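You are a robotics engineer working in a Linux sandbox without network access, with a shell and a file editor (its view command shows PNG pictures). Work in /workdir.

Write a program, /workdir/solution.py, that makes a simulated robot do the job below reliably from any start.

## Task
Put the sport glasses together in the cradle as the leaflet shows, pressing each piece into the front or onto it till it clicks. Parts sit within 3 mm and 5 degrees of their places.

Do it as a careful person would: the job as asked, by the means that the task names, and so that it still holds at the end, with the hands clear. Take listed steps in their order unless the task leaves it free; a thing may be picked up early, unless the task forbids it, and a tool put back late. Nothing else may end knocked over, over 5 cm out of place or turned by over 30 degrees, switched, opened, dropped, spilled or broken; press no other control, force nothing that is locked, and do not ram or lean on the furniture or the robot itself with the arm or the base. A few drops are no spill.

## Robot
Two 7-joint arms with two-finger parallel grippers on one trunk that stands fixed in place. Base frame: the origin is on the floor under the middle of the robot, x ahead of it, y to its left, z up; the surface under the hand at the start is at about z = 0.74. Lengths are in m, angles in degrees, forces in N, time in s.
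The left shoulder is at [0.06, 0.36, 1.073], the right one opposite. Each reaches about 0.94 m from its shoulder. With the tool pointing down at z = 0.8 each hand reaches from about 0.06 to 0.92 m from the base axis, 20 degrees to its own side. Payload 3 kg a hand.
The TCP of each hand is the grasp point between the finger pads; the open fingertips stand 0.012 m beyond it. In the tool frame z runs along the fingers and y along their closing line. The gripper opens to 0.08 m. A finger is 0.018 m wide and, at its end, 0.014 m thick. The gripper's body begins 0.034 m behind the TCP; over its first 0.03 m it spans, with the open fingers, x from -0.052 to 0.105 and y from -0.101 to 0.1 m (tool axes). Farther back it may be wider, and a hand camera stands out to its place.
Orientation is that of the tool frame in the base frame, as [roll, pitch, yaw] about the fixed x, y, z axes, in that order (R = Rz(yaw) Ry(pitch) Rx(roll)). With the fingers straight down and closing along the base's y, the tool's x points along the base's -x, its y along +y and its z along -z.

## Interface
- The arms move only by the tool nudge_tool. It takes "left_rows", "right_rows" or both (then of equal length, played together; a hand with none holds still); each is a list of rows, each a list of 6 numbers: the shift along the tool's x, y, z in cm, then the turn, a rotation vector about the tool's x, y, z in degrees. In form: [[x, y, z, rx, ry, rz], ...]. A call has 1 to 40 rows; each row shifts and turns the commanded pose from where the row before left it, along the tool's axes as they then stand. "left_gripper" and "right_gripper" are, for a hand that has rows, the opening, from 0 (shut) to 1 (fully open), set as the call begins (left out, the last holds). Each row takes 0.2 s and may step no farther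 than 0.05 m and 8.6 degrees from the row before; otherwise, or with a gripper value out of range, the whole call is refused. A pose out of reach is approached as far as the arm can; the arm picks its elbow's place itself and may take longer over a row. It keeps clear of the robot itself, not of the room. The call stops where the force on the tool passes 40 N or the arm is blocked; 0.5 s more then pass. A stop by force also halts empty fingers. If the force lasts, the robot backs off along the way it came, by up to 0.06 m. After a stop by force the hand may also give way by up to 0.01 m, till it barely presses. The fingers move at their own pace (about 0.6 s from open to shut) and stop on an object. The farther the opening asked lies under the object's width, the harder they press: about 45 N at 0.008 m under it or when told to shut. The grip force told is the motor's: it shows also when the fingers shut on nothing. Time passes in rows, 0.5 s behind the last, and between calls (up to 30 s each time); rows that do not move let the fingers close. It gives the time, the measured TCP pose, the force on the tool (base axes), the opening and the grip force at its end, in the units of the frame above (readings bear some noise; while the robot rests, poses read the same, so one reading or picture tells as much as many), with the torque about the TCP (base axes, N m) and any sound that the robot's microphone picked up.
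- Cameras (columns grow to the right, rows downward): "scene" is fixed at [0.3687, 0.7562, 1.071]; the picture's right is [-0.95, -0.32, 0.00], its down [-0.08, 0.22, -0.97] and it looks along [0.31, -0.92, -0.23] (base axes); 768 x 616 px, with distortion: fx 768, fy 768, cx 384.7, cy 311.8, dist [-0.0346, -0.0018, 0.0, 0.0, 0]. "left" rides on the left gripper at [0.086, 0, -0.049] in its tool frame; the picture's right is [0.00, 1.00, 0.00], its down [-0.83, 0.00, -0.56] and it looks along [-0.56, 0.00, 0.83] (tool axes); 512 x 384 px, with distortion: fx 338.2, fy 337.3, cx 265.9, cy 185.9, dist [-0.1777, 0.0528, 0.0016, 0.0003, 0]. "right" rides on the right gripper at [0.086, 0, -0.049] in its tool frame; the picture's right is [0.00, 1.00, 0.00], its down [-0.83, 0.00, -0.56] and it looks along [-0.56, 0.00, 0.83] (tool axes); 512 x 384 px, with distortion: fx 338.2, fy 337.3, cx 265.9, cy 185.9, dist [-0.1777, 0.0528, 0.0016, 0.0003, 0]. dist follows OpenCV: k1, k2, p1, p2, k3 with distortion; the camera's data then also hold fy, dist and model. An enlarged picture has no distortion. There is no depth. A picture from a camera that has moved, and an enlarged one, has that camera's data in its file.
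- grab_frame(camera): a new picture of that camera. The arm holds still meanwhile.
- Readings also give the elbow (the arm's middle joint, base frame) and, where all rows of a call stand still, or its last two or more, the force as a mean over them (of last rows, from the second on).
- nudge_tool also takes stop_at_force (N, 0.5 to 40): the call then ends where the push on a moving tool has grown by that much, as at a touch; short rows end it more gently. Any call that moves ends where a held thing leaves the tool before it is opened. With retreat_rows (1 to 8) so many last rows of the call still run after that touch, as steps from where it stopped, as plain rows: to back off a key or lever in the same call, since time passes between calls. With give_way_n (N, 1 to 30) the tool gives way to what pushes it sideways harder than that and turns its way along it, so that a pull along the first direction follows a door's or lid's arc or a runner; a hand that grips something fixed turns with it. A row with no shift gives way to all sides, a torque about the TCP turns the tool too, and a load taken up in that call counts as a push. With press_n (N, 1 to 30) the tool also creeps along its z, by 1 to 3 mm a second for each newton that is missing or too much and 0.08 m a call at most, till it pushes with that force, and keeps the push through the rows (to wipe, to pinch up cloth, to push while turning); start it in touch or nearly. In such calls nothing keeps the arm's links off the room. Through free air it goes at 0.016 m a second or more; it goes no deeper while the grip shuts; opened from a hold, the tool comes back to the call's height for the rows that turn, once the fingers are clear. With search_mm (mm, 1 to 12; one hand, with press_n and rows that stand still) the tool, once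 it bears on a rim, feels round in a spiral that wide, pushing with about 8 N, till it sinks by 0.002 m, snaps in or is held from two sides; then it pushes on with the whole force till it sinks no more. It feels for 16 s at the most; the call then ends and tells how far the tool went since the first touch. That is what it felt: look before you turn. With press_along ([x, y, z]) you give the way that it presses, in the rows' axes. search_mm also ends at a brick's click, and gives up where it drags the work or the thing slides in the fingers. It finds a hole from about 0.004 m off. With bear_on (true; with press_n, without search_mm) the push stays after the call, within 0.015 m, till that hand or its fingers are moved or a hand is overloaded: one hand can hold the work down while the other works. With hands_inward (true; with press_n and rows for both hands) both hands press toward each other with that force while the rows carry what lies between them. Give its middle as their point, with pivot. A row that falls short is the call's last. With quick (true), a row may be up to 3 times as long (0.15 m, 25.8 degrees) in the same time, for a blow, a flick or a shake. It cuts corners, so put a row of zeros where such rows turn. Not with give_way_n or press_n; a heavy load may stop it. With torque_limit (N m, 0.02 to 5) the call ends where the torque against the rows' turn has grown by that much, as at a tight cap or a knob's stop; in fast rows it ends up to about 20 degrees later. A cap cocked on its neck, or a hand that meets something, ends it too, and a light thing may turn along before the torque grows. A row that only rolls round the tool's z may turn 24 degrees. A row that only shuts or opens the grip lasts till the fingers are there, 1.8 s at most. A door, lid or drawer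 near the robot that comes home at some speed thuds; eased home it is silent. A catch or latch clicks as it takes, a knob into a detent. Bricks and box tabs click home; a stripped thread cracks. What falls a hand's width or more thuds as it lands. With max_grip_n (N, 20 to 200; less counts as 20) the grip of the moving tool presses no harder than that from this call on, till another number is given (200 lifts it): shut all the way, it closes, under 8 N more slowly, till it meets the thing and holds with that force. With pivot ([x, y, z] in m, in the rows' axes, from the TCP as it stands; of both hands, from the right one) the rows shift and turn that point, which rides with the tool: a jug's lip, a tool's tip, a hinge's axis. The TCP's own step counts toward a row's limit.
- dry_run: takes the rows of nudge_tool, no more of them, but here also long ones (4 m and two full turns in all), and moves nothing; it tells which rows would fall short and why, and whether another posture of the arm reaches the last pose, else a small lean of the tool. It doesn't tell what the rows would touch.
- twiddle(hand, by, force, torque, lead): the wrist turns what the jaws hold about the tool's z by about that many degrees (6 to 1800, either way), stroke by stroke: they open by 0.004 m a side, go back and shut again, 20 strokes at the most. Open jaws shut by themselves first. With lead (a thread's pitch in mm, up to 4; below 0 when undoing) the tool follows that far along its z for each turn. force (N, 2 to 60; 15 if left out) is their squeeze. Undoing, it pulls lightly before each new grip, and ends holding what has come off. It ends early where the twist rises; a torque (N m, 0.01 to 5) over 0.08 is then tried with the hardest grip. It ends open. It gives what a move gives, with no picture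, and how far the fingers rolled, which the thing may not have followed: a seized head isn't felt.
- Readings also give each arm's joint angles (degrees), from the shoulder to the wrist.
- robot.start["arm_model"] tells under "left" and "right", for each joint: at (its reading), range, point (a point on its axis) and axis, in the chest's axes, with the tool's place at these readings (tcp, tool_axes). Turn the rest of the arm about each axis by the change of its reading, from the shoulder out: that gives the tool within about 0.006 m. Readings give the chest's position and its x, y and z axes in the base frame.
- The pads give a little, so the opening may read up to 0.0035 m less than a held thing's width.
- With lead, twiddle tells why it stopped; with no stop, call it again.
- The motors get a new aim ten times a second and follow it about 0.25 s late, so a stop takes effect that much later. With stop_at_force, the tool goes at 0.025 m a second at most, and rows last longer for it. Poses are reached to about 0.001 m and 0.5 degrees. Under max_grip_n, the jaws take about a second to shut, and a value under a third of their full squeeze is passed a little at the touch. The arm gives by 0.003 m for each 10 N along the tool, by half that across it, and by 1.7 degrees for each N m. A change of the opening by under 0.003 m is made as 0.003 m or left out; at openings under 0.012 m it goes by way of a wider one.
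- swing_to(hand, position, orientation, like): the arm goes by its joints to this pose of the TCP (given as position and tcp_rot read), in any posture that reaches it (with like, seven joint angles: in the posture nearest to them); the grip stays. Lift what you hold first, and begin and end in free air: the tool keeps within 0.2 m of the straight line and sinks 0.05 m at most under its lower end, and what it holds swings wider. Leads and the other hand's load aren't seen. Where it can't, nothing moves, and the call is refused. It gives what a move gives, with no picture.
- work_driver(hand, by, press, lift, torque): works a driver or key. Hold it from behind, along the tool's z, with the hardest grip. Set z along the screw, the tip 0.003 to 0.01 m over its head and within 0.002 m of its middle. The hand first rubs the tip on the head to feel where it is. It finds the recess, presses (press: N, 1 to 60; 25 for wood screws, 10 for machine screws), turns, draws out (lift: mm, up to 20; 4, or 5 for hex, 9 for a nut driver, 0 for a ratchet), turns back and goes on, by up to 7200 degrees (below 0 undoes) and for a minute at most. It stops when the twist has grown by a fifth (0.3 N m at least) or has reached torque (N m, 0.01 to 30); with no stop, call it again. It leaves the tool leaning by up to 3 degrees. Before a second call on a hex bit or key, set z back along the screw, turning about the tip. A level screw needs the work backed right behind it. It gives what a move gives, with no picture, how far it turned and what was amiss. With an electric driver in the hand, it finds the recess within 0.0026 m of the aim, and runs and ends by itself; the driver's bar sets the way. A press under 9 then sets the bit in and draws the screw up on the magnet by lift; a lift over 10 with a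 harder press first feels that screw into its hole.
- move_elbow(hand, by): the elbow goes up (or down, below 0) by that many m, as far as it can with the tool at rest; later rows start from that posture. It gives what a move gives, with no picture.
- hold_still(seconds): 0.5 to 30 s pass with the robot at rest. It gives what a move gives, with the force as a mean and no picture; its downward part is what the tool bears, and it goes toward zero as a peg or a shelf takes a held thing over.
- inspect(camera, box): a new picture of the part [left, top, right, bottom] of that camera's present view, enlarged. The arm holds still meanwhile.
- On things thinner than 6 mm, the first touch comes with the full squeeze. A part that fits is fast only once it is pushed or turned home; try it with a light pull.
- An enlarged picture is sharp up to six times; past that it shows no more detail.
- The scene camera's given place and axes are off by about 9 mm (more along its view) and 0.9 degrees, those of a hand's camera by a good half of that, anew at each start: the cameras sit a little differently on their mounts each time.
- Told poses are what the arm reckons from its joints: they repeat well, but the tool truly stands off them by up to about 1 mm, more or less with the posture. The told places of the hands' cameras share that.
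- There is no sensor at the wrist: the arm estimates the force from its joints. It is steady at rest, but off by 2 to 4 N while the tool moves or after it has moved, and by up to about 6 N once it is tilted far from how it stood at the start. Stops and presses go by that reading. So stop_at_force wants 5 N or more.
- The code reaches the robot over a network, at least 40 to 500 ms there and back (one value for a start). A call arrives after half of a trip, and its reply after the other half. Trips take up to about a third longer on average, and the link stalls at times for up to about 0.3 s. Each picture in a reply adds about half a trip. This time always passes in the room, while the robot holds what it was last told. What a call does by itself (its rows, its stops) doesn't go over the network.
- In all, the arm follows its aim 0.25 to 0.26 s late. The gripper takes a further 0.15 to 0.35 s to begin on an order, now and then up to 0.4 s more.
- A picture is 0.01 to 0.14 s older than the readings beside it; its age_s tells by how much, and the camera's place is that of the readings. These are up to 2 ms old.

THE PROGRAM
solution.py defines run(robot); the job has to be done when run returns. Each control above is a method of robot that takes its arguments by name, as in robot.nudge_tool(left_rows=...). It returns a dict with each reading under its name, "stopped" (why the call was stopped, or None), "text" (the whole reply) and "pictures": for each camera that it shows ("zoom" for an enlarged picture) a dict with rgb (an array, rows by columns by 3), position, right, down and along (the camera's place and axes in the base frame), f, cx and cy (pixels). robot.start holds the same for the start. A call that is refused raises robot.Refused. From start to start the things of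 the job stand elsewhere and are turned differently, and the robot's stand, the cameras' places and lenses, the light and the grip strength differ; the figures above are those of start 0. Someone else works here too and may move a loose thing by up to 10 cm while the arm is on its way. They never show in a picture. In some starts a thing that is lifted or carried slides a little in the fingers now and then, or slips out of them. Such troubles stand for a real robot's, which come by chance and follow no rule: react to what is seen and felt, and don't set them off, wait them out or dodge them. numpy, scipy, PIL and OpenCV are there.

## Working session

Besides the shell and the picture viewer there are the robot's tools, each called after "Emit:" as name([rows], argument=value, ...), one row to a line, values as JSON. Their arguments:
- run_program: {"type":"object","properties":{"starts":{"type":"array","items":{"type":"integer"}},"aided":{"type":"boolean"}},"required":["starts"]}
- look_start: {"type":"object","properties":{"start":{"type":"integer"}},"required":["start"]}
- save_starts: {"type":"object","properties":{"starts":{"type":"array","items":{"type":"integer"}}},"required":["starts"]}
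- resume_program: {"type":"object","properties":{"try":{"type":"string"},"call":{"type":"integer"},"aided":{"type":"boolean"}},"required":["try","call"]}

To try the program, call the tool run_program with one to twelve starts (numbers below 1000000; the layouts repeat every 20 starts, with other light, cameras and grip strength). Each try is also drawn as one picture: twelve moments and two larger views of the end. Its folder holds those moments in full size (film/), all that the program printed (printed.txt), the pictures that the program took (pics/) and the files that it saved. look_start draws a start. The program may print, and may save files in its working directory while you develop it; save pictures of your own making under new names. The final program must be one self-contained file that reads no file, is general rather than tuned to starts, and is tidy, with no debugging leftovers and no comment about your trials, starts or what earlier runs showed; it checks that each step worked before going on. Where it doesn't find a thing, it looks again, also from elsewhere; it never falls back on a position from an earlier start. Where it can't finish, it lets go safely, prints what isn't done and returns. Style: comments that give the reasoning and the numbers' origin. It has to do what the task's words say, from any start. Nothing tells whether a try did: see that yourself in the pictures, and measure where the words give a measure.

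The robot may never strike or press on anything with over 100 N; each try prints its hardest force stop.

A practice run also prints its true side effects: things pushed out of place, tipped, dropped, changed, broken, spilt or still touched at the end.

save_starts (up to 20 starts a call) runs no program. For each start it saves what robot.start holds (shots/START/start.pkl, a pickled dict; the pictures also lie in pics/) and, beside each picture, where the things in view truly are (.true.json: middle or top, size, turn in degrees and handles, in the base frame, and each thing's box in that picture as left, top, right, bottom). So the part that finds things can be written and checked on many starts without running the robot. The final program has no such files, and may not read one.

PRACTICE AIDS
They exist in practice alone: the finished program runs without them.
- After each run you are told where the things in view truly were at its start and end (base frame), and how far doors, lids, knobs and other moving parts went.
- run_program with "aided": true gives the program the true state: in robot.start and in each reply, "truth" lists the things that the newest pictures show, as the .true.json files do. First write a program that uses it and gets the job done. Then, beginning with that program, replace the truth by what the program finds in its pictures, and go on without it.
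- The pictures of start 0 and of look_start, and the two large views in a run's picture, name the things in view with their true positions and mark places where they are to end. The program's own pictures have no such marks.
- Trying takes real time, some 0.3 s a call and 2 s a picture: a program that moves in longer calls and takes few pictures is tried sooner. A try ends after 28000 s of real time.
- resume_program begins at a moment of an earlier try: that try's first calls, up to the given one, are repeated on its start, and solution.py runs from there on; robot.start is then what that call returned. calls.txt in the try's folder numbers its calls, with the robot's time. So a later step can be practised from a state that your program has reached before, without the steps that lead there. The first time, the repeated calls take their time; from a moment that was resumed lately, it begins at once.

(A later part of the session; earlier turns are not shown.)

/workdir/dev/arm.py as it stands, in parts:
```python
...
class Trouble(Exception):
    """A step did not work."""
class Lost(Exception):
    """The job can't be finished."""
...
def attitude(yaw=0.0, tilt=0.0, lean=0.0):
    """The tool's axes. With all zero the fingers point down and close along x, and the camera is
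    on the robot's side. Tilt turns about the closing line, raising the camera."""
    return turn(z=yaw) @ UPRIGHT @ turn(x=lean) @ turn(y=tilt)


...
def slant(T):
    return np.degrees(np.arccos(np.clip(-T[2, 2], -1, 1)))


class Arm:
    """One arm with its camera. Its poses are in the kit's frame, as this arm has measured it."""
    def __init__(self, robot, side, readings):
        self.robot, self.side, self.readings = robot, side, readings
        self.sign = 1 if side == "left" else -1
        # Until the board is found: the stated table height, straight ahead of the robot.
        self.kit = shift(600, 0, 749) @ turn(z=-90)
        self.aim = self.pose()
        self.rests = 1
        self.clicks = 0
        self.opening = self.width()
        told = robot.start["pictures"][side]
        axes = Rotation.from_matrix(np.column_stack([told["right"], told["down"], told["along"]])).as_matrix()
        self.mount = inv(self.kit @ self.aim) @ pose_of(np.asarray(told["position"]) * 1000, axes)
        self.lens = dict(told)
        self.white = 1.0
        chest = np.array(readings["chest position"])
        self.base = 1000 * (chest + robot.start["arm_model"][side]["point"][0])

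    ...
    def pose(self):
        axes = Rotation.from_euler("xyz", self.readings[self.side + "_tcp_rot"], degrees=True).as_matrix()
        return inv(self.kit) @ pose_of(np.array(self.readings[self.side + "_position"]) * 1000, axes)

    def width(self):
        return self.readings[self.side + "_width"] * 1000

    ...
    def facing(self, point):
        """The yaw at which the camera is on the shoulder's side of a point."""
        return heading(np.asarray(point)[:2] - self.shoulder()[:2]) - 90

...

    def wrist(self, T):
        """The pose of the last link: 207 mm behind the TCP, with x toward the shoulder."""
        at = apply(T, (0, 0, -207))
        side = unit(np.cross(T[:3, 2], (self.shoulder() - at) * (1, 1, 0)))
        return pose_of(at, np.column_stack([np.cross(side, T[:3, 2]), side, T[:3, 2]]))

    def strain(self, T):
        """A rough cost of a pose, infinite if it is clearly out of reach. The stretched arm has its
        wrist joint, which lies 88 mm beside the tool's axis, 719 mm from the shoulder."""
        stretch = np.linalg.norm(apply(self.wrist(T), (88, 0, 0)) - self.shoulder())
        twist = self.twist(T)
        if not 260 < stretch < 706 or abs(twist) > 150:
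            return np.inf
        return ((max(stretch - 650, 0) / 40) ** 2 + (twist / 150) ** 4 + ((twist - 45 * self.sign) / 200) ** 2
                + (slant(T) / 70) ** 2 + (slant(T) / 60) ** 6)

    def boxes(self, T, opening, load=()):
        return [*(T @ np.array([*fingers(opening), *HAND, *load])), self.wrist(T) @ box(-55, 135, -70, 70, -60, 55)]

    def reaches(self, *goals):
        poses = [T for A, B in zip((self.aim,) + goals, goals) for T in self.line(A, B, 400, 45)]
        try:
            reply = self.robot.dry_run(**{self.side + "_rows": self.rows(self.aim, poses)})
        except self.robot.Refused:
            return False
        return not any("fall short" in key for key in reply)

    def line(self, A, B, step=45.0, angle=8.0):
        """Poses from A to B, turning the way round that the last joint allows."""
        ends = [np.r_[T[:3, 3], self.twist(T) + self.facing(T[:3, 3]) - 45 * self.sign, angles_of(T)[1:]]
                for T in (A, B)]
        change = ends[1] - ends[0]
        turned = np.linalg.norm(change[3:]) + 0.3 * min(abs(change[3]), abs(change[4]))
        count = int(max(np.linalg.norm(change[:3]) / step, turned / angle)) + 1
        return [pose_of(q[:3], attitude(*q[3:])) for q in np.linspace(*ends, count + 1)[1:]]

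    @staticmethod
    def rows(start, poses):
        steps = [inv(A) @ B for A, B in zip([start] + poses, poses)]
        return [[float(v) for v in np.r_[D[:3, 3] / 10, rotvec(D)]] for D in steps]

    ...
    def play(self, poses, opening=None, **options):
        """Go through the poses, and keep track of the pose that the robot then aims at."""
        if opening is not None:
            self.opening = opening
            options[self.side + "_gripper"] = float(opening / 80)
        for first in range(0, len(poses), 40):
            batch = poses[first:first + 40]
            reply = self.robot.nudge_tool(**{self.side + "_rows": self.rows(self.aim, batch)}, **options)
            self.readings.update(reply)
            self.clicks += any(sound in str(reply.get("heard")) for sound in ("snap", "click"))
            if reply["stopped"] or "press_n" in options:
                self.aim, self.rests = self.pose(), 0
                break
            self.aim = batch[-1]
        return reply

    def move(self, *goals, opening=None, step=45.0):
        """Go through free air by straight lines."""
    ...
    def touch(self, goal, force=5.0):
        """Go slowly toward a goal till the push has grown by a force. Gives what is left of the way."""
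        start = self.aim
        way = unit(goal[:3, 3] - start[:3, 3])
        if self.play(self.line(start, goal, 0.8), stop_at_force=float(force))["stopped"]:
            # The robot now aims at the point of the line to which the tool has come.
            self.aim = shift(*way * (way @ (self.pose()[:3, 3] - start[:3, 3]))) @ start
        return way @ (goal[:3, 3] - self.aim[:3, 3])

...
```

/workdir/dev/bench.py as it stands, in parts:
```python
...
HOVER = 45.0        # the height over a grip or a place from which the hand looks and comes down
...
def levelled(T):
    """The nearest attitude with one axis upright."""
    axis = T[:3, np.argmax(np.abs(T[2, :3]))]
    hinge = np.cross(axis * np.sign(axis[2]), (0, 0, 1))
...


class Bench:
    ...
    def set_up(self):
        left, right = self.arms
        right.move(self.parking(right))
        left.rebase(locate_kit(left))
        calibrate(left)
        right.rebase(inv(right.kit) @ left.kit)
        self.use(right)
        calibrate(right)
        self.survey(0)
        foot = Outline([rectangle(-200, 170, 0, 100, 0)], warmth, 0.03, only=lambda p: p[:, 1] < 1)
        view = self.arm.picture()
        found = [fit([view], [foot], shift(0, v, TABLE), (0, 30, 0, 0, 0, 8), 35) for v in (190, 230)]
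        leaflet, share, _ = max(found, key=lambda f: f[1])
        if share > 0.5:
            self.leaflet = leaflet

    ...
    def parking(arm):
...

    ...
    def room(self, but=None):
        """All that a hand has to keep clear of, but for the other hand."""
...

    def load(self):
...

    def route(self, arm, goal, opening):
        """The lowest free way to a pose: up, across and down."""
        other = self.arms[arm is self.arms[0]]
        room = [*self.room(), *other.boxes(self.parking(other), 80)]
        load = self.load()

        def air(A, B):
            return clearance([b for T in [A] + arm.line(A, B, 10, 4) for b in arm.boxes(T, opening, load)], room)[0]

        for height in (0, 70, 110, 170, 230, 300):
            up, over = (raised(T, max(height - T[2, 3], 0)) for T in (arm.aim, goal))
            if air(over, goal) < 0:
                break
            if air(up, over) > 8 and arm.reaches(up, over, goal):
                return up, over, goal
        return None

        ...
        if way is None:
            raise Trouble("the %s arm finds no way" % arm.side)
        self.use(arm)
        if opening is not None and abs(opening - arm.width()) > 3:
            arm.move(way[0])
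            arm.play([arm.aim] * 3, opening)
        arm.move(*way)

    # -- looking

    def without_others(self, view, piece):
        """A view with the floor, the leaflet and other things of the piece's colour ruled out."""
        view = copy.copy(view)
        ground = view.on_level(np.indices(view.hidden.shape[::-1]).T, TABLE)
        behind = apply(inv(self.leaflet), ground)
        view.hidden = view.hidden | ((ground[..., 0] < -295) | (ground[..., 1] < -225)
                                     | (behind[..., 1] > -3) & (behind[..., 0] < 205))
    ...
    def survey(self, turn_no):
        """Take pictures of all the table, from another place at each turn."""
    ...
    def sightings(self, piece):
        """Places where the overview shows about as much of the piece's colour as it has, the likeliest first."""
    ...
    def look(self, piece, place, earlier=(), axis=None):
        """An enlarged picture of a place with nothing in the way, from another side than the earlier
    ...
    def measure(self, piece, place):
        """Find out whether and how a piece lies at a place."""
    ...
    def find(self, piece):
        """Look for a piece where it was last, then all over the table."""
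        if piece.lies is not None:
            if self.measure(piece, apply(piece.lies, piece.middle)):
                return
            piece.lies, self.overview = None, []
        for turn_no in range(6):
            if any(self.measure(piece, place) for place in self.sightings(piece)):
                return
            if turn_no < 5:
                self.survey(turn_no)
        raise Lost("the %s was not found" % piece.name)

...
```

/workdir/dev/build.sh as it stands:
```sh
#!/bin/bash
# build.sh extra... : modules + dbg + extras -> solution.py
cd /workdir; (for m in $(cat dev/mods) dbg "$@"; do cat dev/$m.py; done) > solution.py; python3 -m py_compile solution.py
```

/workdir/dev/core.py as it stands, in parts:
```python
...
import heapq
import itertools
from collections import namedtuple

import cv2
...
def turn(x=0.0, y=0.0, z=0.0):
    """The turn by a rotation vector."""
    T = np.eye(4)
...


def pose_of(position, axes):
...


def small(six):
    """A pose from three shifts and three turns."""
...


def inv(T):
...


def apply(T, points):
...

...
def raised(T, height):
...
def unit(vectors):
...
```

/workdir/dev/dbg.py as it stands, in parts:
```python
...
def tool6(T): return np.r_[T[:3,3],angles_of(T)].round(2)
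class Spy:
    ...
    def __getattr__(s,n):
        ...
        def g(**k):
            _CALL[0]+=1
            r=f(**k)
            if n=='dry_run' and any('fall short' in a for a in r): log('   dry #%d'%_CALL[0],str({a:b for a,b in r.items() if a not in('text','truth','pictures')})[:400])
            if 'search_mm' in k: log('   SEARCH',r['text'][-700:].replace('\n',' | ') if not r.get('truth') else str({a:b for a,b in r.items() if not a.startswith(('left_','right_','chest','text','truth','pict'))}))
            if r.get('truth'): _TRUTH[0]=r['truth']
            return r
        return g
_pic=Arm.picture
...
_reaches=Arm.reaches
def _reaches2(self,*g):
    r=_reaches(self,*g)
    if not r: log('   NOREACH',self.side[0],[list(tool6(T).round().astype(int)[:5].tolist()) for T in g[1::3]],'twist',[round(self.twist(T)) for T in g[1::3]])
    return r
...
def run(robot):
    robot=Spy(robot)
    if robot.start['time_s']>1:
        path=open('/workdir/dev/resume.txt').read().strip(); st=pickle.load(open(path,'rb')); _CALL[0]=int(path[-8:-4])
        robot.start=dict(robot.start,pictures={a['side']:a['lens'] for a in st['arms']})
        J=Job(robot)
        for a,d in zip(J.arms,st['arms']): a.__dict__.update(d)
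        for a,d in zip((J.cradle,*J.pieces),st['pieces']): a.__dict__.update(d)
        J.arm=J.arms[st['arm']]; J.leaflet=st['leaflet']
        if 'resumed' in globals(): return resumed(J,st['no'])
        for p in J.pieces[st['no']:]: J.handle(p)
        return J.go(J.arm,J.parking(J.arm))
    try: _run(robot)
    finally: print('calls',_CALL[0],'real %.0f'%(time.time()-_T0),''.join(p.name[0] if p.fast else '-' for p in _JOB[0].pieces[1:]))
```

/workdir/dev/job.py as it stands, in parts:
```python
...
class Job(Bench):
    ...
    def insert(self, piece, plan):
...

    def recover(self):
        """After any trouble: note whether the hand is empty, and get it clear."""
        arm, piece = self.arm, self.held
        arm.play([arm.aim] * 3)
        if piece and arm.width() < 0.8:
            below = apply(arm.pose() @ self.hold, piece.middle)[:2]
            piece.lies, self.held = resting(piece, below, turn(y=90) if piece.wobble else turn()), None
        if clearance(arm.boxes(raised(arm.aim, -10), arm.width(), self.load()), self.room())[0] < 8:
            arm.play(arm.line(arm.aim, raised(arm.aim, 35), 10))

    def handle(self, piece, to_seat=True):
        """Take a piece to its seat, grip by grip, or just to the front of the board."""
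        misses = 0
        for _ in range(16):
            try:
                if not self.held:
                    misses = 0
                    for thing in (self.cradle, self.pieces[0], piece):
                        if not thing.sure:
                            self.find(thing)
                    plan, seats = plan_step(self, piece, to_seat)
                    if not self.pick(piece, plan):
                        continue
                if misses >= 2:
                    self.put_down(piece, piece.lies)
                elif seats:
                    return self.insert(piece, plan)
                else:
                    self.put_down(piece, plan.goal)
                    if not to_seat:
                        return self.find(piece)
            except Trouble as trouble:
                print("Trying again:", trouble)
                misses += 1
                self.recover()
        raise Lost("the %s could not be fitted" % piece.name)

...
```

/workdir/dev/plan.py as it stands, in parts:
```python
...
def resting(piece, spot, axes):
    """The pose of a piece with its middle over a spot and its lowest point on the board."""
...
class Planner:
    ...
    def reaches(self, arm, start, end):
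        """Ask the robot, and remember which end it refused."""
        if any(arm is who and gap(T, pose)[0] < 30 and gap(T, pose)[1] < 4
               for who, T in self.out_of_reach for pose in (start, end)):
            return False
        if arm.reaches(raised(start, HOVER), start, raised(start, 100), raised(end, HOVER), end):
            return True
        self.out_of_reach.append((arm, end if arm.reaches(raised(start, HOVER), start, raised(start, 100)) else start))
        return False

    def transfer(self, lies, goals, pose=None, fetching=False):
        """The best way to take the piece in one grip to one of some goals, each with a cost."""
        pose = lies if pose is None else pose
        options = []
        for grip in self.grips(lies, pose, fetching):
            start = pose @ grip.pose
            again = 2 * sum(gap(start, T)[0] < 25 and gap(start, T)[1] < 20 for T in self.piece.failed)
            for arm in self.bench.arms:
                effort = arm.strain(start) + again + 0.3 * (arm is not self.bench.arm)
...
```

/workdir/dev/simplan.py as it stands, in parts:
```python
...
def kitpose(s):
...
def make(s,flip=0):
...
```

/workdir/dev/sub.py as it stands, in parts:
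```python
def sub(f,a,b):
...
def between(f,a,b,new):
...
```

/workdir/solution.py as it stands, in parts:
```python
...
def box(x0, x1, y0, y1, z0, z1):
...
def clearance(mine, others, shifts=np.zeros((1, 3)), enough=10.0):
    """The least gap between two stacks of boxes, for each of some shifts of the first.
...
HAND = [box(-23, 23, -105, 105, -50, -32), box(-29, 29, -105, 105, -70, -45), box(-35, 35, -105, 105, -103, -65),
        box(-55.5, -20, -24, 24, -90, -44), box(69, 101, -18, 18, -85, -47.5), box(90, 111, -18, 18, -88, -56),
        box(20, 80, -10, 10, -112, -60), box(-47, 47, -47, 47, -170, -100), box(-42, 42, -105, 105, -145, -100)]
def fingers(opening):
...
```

View /workdir/runs/016_start18/film.png

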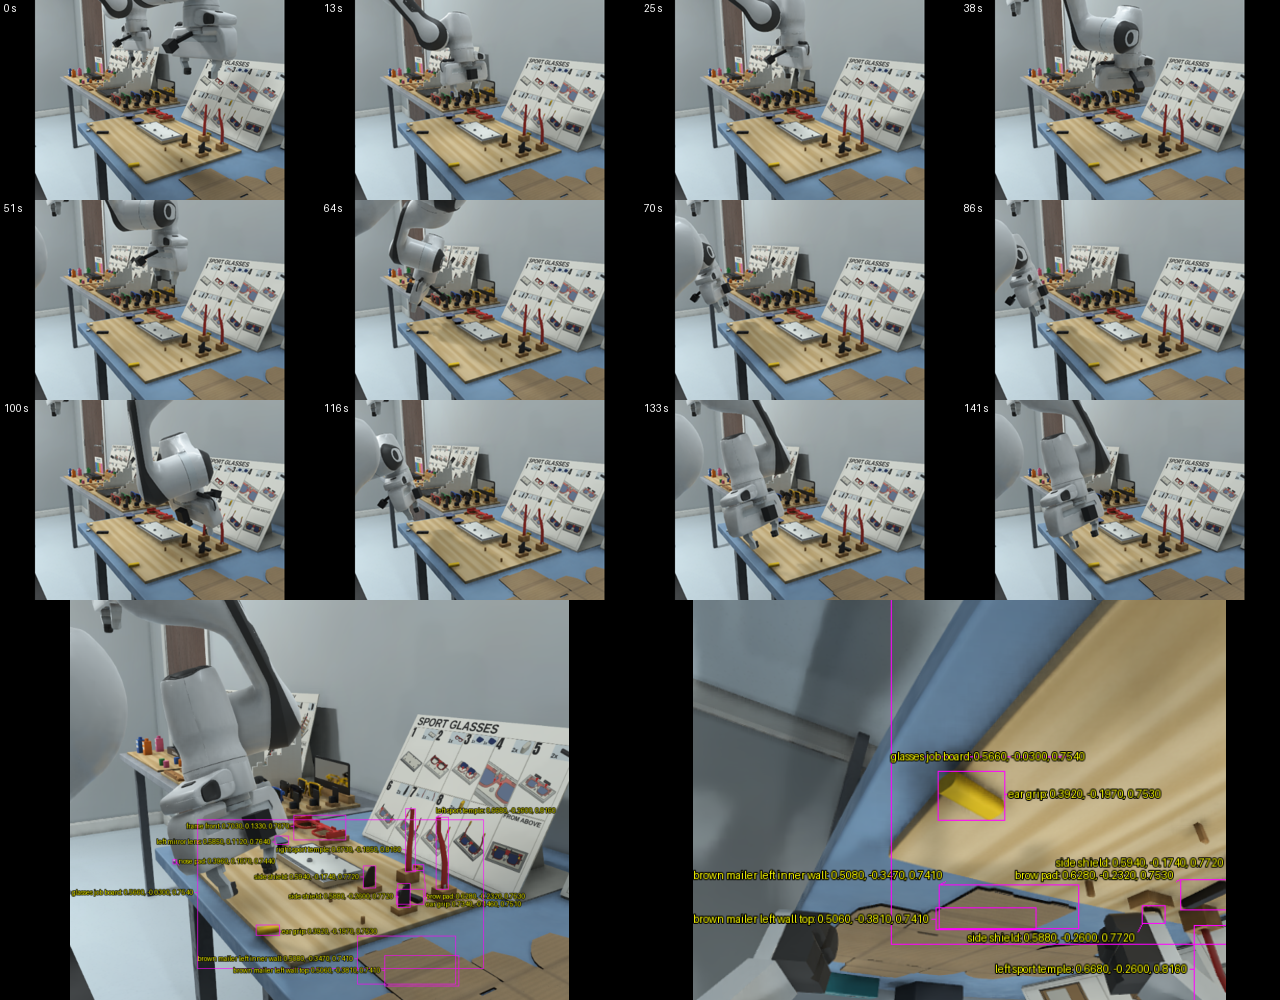

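```bash
cd /workdir/dev && python3 - <<'E'
from sub import *
between('arm.py','    def wrist(self','    def line(self','''    def wrist(self, T):
        """The posture with the elbow up: the pose of the last link, how far the wrist joint is from the
        shoulder, and by how many degrees the tool misses the directions in which the wrist flips (along
        the forearm, or bent back from it). From the arm's model: the wrist joint lies 207 mm behind the
        TCP and 88 mm beside it; the upper arm is 327 mm long, the forearm 393, its axis 12 degrees steeper."""
        shoulder, along = self.shoulder(), T[:3, 2]
        link = T[:3, 3] - 207 * along
        forearm = (link - shoulder) * (1, 1, 0)
        for _ in range(3):
            beside = unit(along * (forearm @ along) - forearm)
            x, y, z = link + 88 * beside - shoulder
            level = math.hypot(x, y)
            stretch = math.hypot(level, z)
            dip = math.acos(min((393 ** 2 + stretch ** 2 - 327 ** 2) / (786 * stretch), 1)) - math.atan2(z, level) + 0.21
            forearm = np.array([x, y, -level * math.tan(dip)]) * math.cos(dip) / level
        aside = (along[1] * x - along[0] * y) / level
        bent = -along[2] * math.cos(dip) - (along[0] * x + along[1] * y) / level * math.sin(dip)
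        margin = math.hypot(aside, bent) if bent > 0 else abs(aside) + 0.4 * bent
        return pose_of(link, np.column_stack([beside, np.cross(along, beside), along])), stretch, math.degrees(margin)

    def strain(self, T):
        """A rough cost of a pose, infinite if it is clearly out of reach."""
        _, stretch, margin = self.wrist(T)
        twist = self.twist(T)
        if not 260 < stretch < 706 or abs(twist) > 150 or margin < 20:
            return np.inf
        return ((max(stretch - 650, 0) / 40) ** 2 + (twist / 150) ** 4 + ((twist - 45 * self.sign) / 200) ** 2
                + (slant(T) / 70) ** 2 + (slant(T) / 60) ** 6 + (20 / margin) ** 4)

    def boxes(self, T, opening, load=()):
        return [*(T @ np.array([*fingers(opening), *HAND, *load])), self.wrist(T)[0] @ box(-55, 135, -70, 70, -60, 55)]

    def reaches(self, *goals, alone=False):
        """Whether the arm can go through some poses; if `alone`, once the other has made room."""
        poses = [T for A, B in zip((self.aim,) + goals, goals) for T in self.line(A, B, 400, 45)]
        try:
            reply = self.robot.dry_run(**{self.side + "_rows": self.rows(self.aim, poses)})
        except self.robot.Refused:
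            return False
        return all(alone and "other arm" in why for key, why in reply.items() if "fall short" in key)

    def unflip(self):
        """If the wrist has flipped, go up as far as it allows and swing back to the usual posture."""
        joints = self.readings[self.side + "_joint angles"]
        if joints[5] < 0 or abs(joints[4]) > 150:
            high = pose_of((*self.aim[:2, 3], 350), attitude(self.facing(self.aim[:3, 3])))
            self.play(self.line(self.aim, pose_of(high[:3, 3], self.aim)))
            T = self.kit @ high
            self.readings.update(self.robot.swing_to(
                hand=self.side, position=(T[:3, 3] / 1000).tolist(), like=[joints[0], 0, 0, 125, 0, 55, 0],
                orientation=Rotation.from_matrix(T[:3, :3]).as_euler("xyz", degrees=True).tolist()))
            self.aim, self.rests = self.pose(), 0

''')
sub('core.py','import itertools\n','import itertools\nimport math\n')
between('plan.py','        if arm.reaches(raised(start, HOVER), start, raised(start, 100), raised','    def transfer','''        taking, idle = (raised(start, HOVER), start, raised(start, 100)), arm is not self.bench.arm
        if arm.reaches(*taking, raised(end, HOVER), end, alone=idle):
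            return True
        self.out_of_reach.append((arm, end if arm.reaches(*taking, alone=idle) else start))
        return False

''')
between('bench.py','        for height in (0, 70','    # -- looking','''        ways = [[raised(T, max(height - T[2, 3], 0)) for T in (arm.aim, goal)] for height in (0, 70, 110, 170, 230, 300)]
        # Those that pass near the wrist's flip come last.
        for up, over in sorted(ways, key=lambda way: -min(19, *(arm.wrist(T)[2] for T in arm.line(*way)))):
            if air(over, goal) >= 0 and air(up, over) > 8 and arm.reaches(up, over, goal, alone=arm is not self.arm):
                return up, over, goal
        return None

    def use(self, arm):
        if arm is not self.arm:
            self.go(self.arm, self.parking(self.arm))
            self.arm = arm

    def go(self, arm, goal, opening=None):
        self.use(arm)
        way = self.route(arm, goal, arm.width() if opening is None else opening)
        if way is None:
            raise Trouble("the %s arm finds no way" % arm.side)
        if opening is not None and abs(opening - arm.width()) > 3:
            arm.move(way[0])
            arm.play([arm.aim] * 3, opening)
        arm.move(*way)

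    def recover(self, trouble):
        """After any trouble: note whether the hand is empty, and get it clear."""
        print("Trying again:", trouble)
        arm, piece = self.arm, self.held
        arm.play([arm.aim] * 3)
        if piece and arm.width() < 0.8:
            below = apply(arm.pose() @ self.hold, piece.middle)[:2]
            piece.lies, self.held = resting(piece, below, turn(y=90) if piece.wobble else turn()), None
        if clearance(arm.boxes(raised(arm.aim, -10), arm.width(), self.load()), self.room())[0] < 8:
            arm.play(arm.line(arm.aim, raised(arm.aim, 35), 10))
        arm.unflip()

''')
between('job.py','    def recover','    def handle','')
sub('job.py','''                print("Trying again:", trouble)
                misses += 1
                self.recover()''','''                misses += 1
                self.recover(trouble)''')
between('bench.py','        for turn_no in range(6)','        raise Lost("the %s was not','''        for turn_no in range(-1, 5):
            try:
                if turn_no >= 0:
                    self.survey(turn_no)
                if any(self.measure(piece, place) for place in self.sightings(piece)):
                    return
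            except Trouble as trouble:
                self.recover(trouble)
''')
sub('dbg.py','def _reaches2(self,*g):\n    r=_reaches(self,*g)','def _reaches2(self,*g,**k):\n    r=_reaches(self,*g,**k)')
sub('dbg.py',"""    return r
Arm.play=""","""    print(_CALL[0],self.sign,*r[self.side+'_joint angles'],*np.round(self.wrist(self.pose())[1:]),round(self.twist(self.pose())),*tool6(self.pose()).round(),file=_JL,flush=True)
    return r
_JL=open('joints.txt','w')
Arm.play=""")
E
cat > smoke.py <<'E'
# runs solution.py's control flow against a kinematic mock with stubbed perception
import sys,os,pickle,numpy as np
sys.path.insert(0,'/workdir/dev'); import simplan
os.makedirs('/tmp/smoke',exist_ok=True); os.chdir('/tmp/smoke')
G={}; exec(compile(open('/workdir/solution.py').read(),'solution.py','exec'),G); globals().update({k:v for k,v in G.items() if k[0]!='_'})
S=int(sys.argv[1]); REF=simplan.make(S); K=simplan.kitpose(S); rng=np.random.default_rng(S)
class Mock:
    Refused=KeyError
    def __init__(s):
        s.start=pickle.load(open(f'/workdir/shots/{S}/start.pkl','rb')); s.r={k:v for k,v in s.start.items() if k not in('pictures','arm_model')}
    def dry_run(s,**k): return {}
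    def grab_frame(s,camera): return dict(s.r,pictures={camera:s.start['pictures'][camera]})
    def inspect(s,camera,box): return dict(s.r,pictures={'zoom':s.start['pictures'][camera]})
    def nudge_tool(s,**k):
        import json; json.dumps(k)
        for a in('left','right'):
            if a+'_rows' in k:
                T=pose_of(np.array(s.r[a+'_position'])*1000,Rotation.from_euler('xyz',s.r[a+'_tcp_rot'],degrees=True).as_matrix())
                for r in k[a+'_rows'][:-6 if 'stop_at_force' in k and len(k[a+'_rows'])>9 else None]:
                    assert np.linalg.norm(r[:3])<5 and np.linalg.norm(r[3:])<8.6,r
                    T=T@small(np.r_[np.array(r[:3])*10,r[3:]])
                s.r[a+'_position']=T[:3,3]/1000; s.r[a+'_tcp_rot']=Rotation.from_matrix(T[:3,:3]).as_euler('xyz',degrees=True)
                if a+'_gripper' in k:
                    f=sys._getframe()
                    while f and f.f_code.co_name!='pick': f=f.f_back
                    s.r[a+'_width']=k[a+'_gripper']*.08 or ((f.f_locals['plan'].width or 10)/1000 if f else 0)
        return dict(s.r,stopped=None,heard='snap' if k.get('stop_at_force',0)>11 and rng.random()<.9 else None)
G['_fit' if '_fit' in G else 'fit']=lambda v,o,T,*a,**k:(T,1.0 if rng.random()<.97 else 0,k.get('mount'))
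G['locate_kit']=lambda arm:inv(arm.kit)@K; G['calibrate']=lambda arm:None
def find(J,p):
    if p.lies is None: p.lies=REF.pieces[J.pieces.index(p)].lies
    J.sightings(p); J.look(p,p.lies[:3,3]); p.sure=True
    if abs(p.lies[1,3]+140)<25 and abs(p.lies[0,3])<220: p.lies=resting(p,apply(p.lies,p.middle)[:2],levelled(p.lies))
Job.find=find
G['run'](Mock())
E
./build.sh t_off; time OMP_NUM_THREADS=1 python3 smoke.py 18; grep -c . /tmp/smoke/log.txt; grep PLAN /tmp/smoke/log.txt | sed -E 's/ +/ /g; s/\. / /g; s/\.\]/]/g' | cut -c6-80 | tail -22
```

```text
Still running in the background as job /tmp/bash_jobs.1000/e21cff50ac7b (pid 3602).
```

```bash
cat /tmp/bash_jobs.1000/e21cff50ac7b/rc 2>/dev/null; tail -30 /tmp/bash_jobs.1000/e21cff50ac7b/stdout; tail -20 /tmp/bash_jobs.1000/e21cff50ac7b/stderr; grep PLAN /tmp/smoke/log.txt | cut -c1-220; ps aux | grep python | head; wc -l /workdir/dev/*.py
```

```text
PLAN #38 front l [-102.  105.   32.    0.   -0.    0.] -> [71.  8. 32.  0. -0.  0.] G [70.6  5.  19.5] w 8.900000000000006 20.9 True dry 1 0.7s
PLAN #71 lens r [-242.  -16.   28.   90.  -10.    0.] -> [-52.   0.  32.  90. -10.   0.] G [-14.5   0.   12.5] w 41.0 53.0 True dry 1 0.4s
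PLAN #109 lens r [-128.  -16.   28.   90.   10.    0.] -> [52.  0. 32. 90. 10.  0.] G [14.5  0.  12.5] w 41.0 53.0 True dry 1 0.6s
PLAN #145 nose pad r [-177. -217.    4.   41.    5.    0.] -> [   8. -163.   13.   45.    5.    0.] G [ -9.5 -10.7   0. ] w 11.0 16.0 False dry 2 2.1s
PLAN #174 nose pad l [   5. -150.   15.  -45.   50.    0.] -> [  -7. -148.   15. -135.  -27.    0.] G [-11.5  -0.    6.7] w 15.0 27.0 False dry 1 1.5s
PLAN #204 nose pad r [   1. -156.   16.   45.   10.    0.] -> [-10.  -2.  32.  90.  10.   0.] G [ 1.2 -0.  10.4] w 15.0 27.0 True dry 1 0.9s
PLAN #234 nose pad r [-222. -187.   14.   30.   10.    0.] -> [   1. -156.   14.   45.   10.    0.] G [-10.3   0.   -0.7] w 15.0 27.0 False dry 2 2.8s
PLAN #263 nose pad r [  -5. -150.   15.   45.   50.    0.] -> [   7. -148.   15.  135.  -27.    0.] G [-11.5   0.    6.7] w 15.0 27.0 False dry 1 1.5s
PLAN #291 nose pad l [  -1. -156.   16.  -45.   10.    0.] -> [ 10.  -2.  32. -90.  10.   0.] G [ 1.2  0.  10.4] w 15.0 27.0 True dry 1 0.8s
PLAN #330 brow pad l [-116. -173.   15.   58.   50.   -0.] -> [  -7. -148.   15. -135.  -27.    0.] G [ 0.  11.1  7. ] w 44.0 56.0 False dry 1 1.4s
PLAN #358 brow pad l [   1. -154.   16.  -45.   10.   -0.] -> [-32.  26.  32. -90.  10.   0.] G [ 1.8 -0.  10.3] w 8.0 20.0 True dry 1 0.8s
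agent     3754  0.0  0.0   4320  2660 ?        S    23:01   0:00 grep python
   237 /workdir/dev/arm.py
    42 /workdir/dev/base.py
   247 /workdir/dev/bench.py
    31 /workdir/dev/cal2.py
    49 /workdir/dev/cal_off.py
   336 /workdir/dev/core.py
   263 /workdir/dev/core_old.py
   101 /workdir/dev/dbg.py
    13 /workdir/dev/e1.py
    43 /workdir/dev/e10.py
    33 /workdir/dev/e2.py
    43 /workdir/dev/e3.py
    38 /workdir/dev/e4.py
    33 /workdir/dev/e5.py
    46 /workdir/dev/e6.py
    40 /workdir/dev/e7.py
    22 /workdir/dev/e8.py
    32 /workdir/dev/e9.py
    22 /workdir/dev/g1.py
    18 /workdir/dev/g2.py
    17 /workdir/dev/g3.py
    25 /workdir/dev/g4.py
    15 /workdir/dev/g5.py
    16 /workdir/dev/g6.py
    20 /workdir/dev/g7.py
    11 /workdir/dev/g8.py
    16 /workdir/dev/handpic.py
    17 /workdir/dev/holdtest.py
    17 /workdir/dev/holetest.py
   204 /workdir/dev/job.py
    87 /workdir/dev/kit.py
    10 /workdir/dev/mont.py
    80 /workdir/dev/off.py
   137 /workdir/dev/parts.py
   163 /workdir/dev/plan.py
    23 /workdir/dev/rect0.py
    46 /workdir/dev/room.py
     8 /workdir/dev/show.py
    49 /workdir/dev/simplan.py
    35 /workdir/dev/smoke.py
     4 /workdir/dev/sub.py
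    13 /workdir/dev/t.py
     7 /workdir/dev/t_off.py
    10 /workdir/dev/tb.py
  2719 total
```

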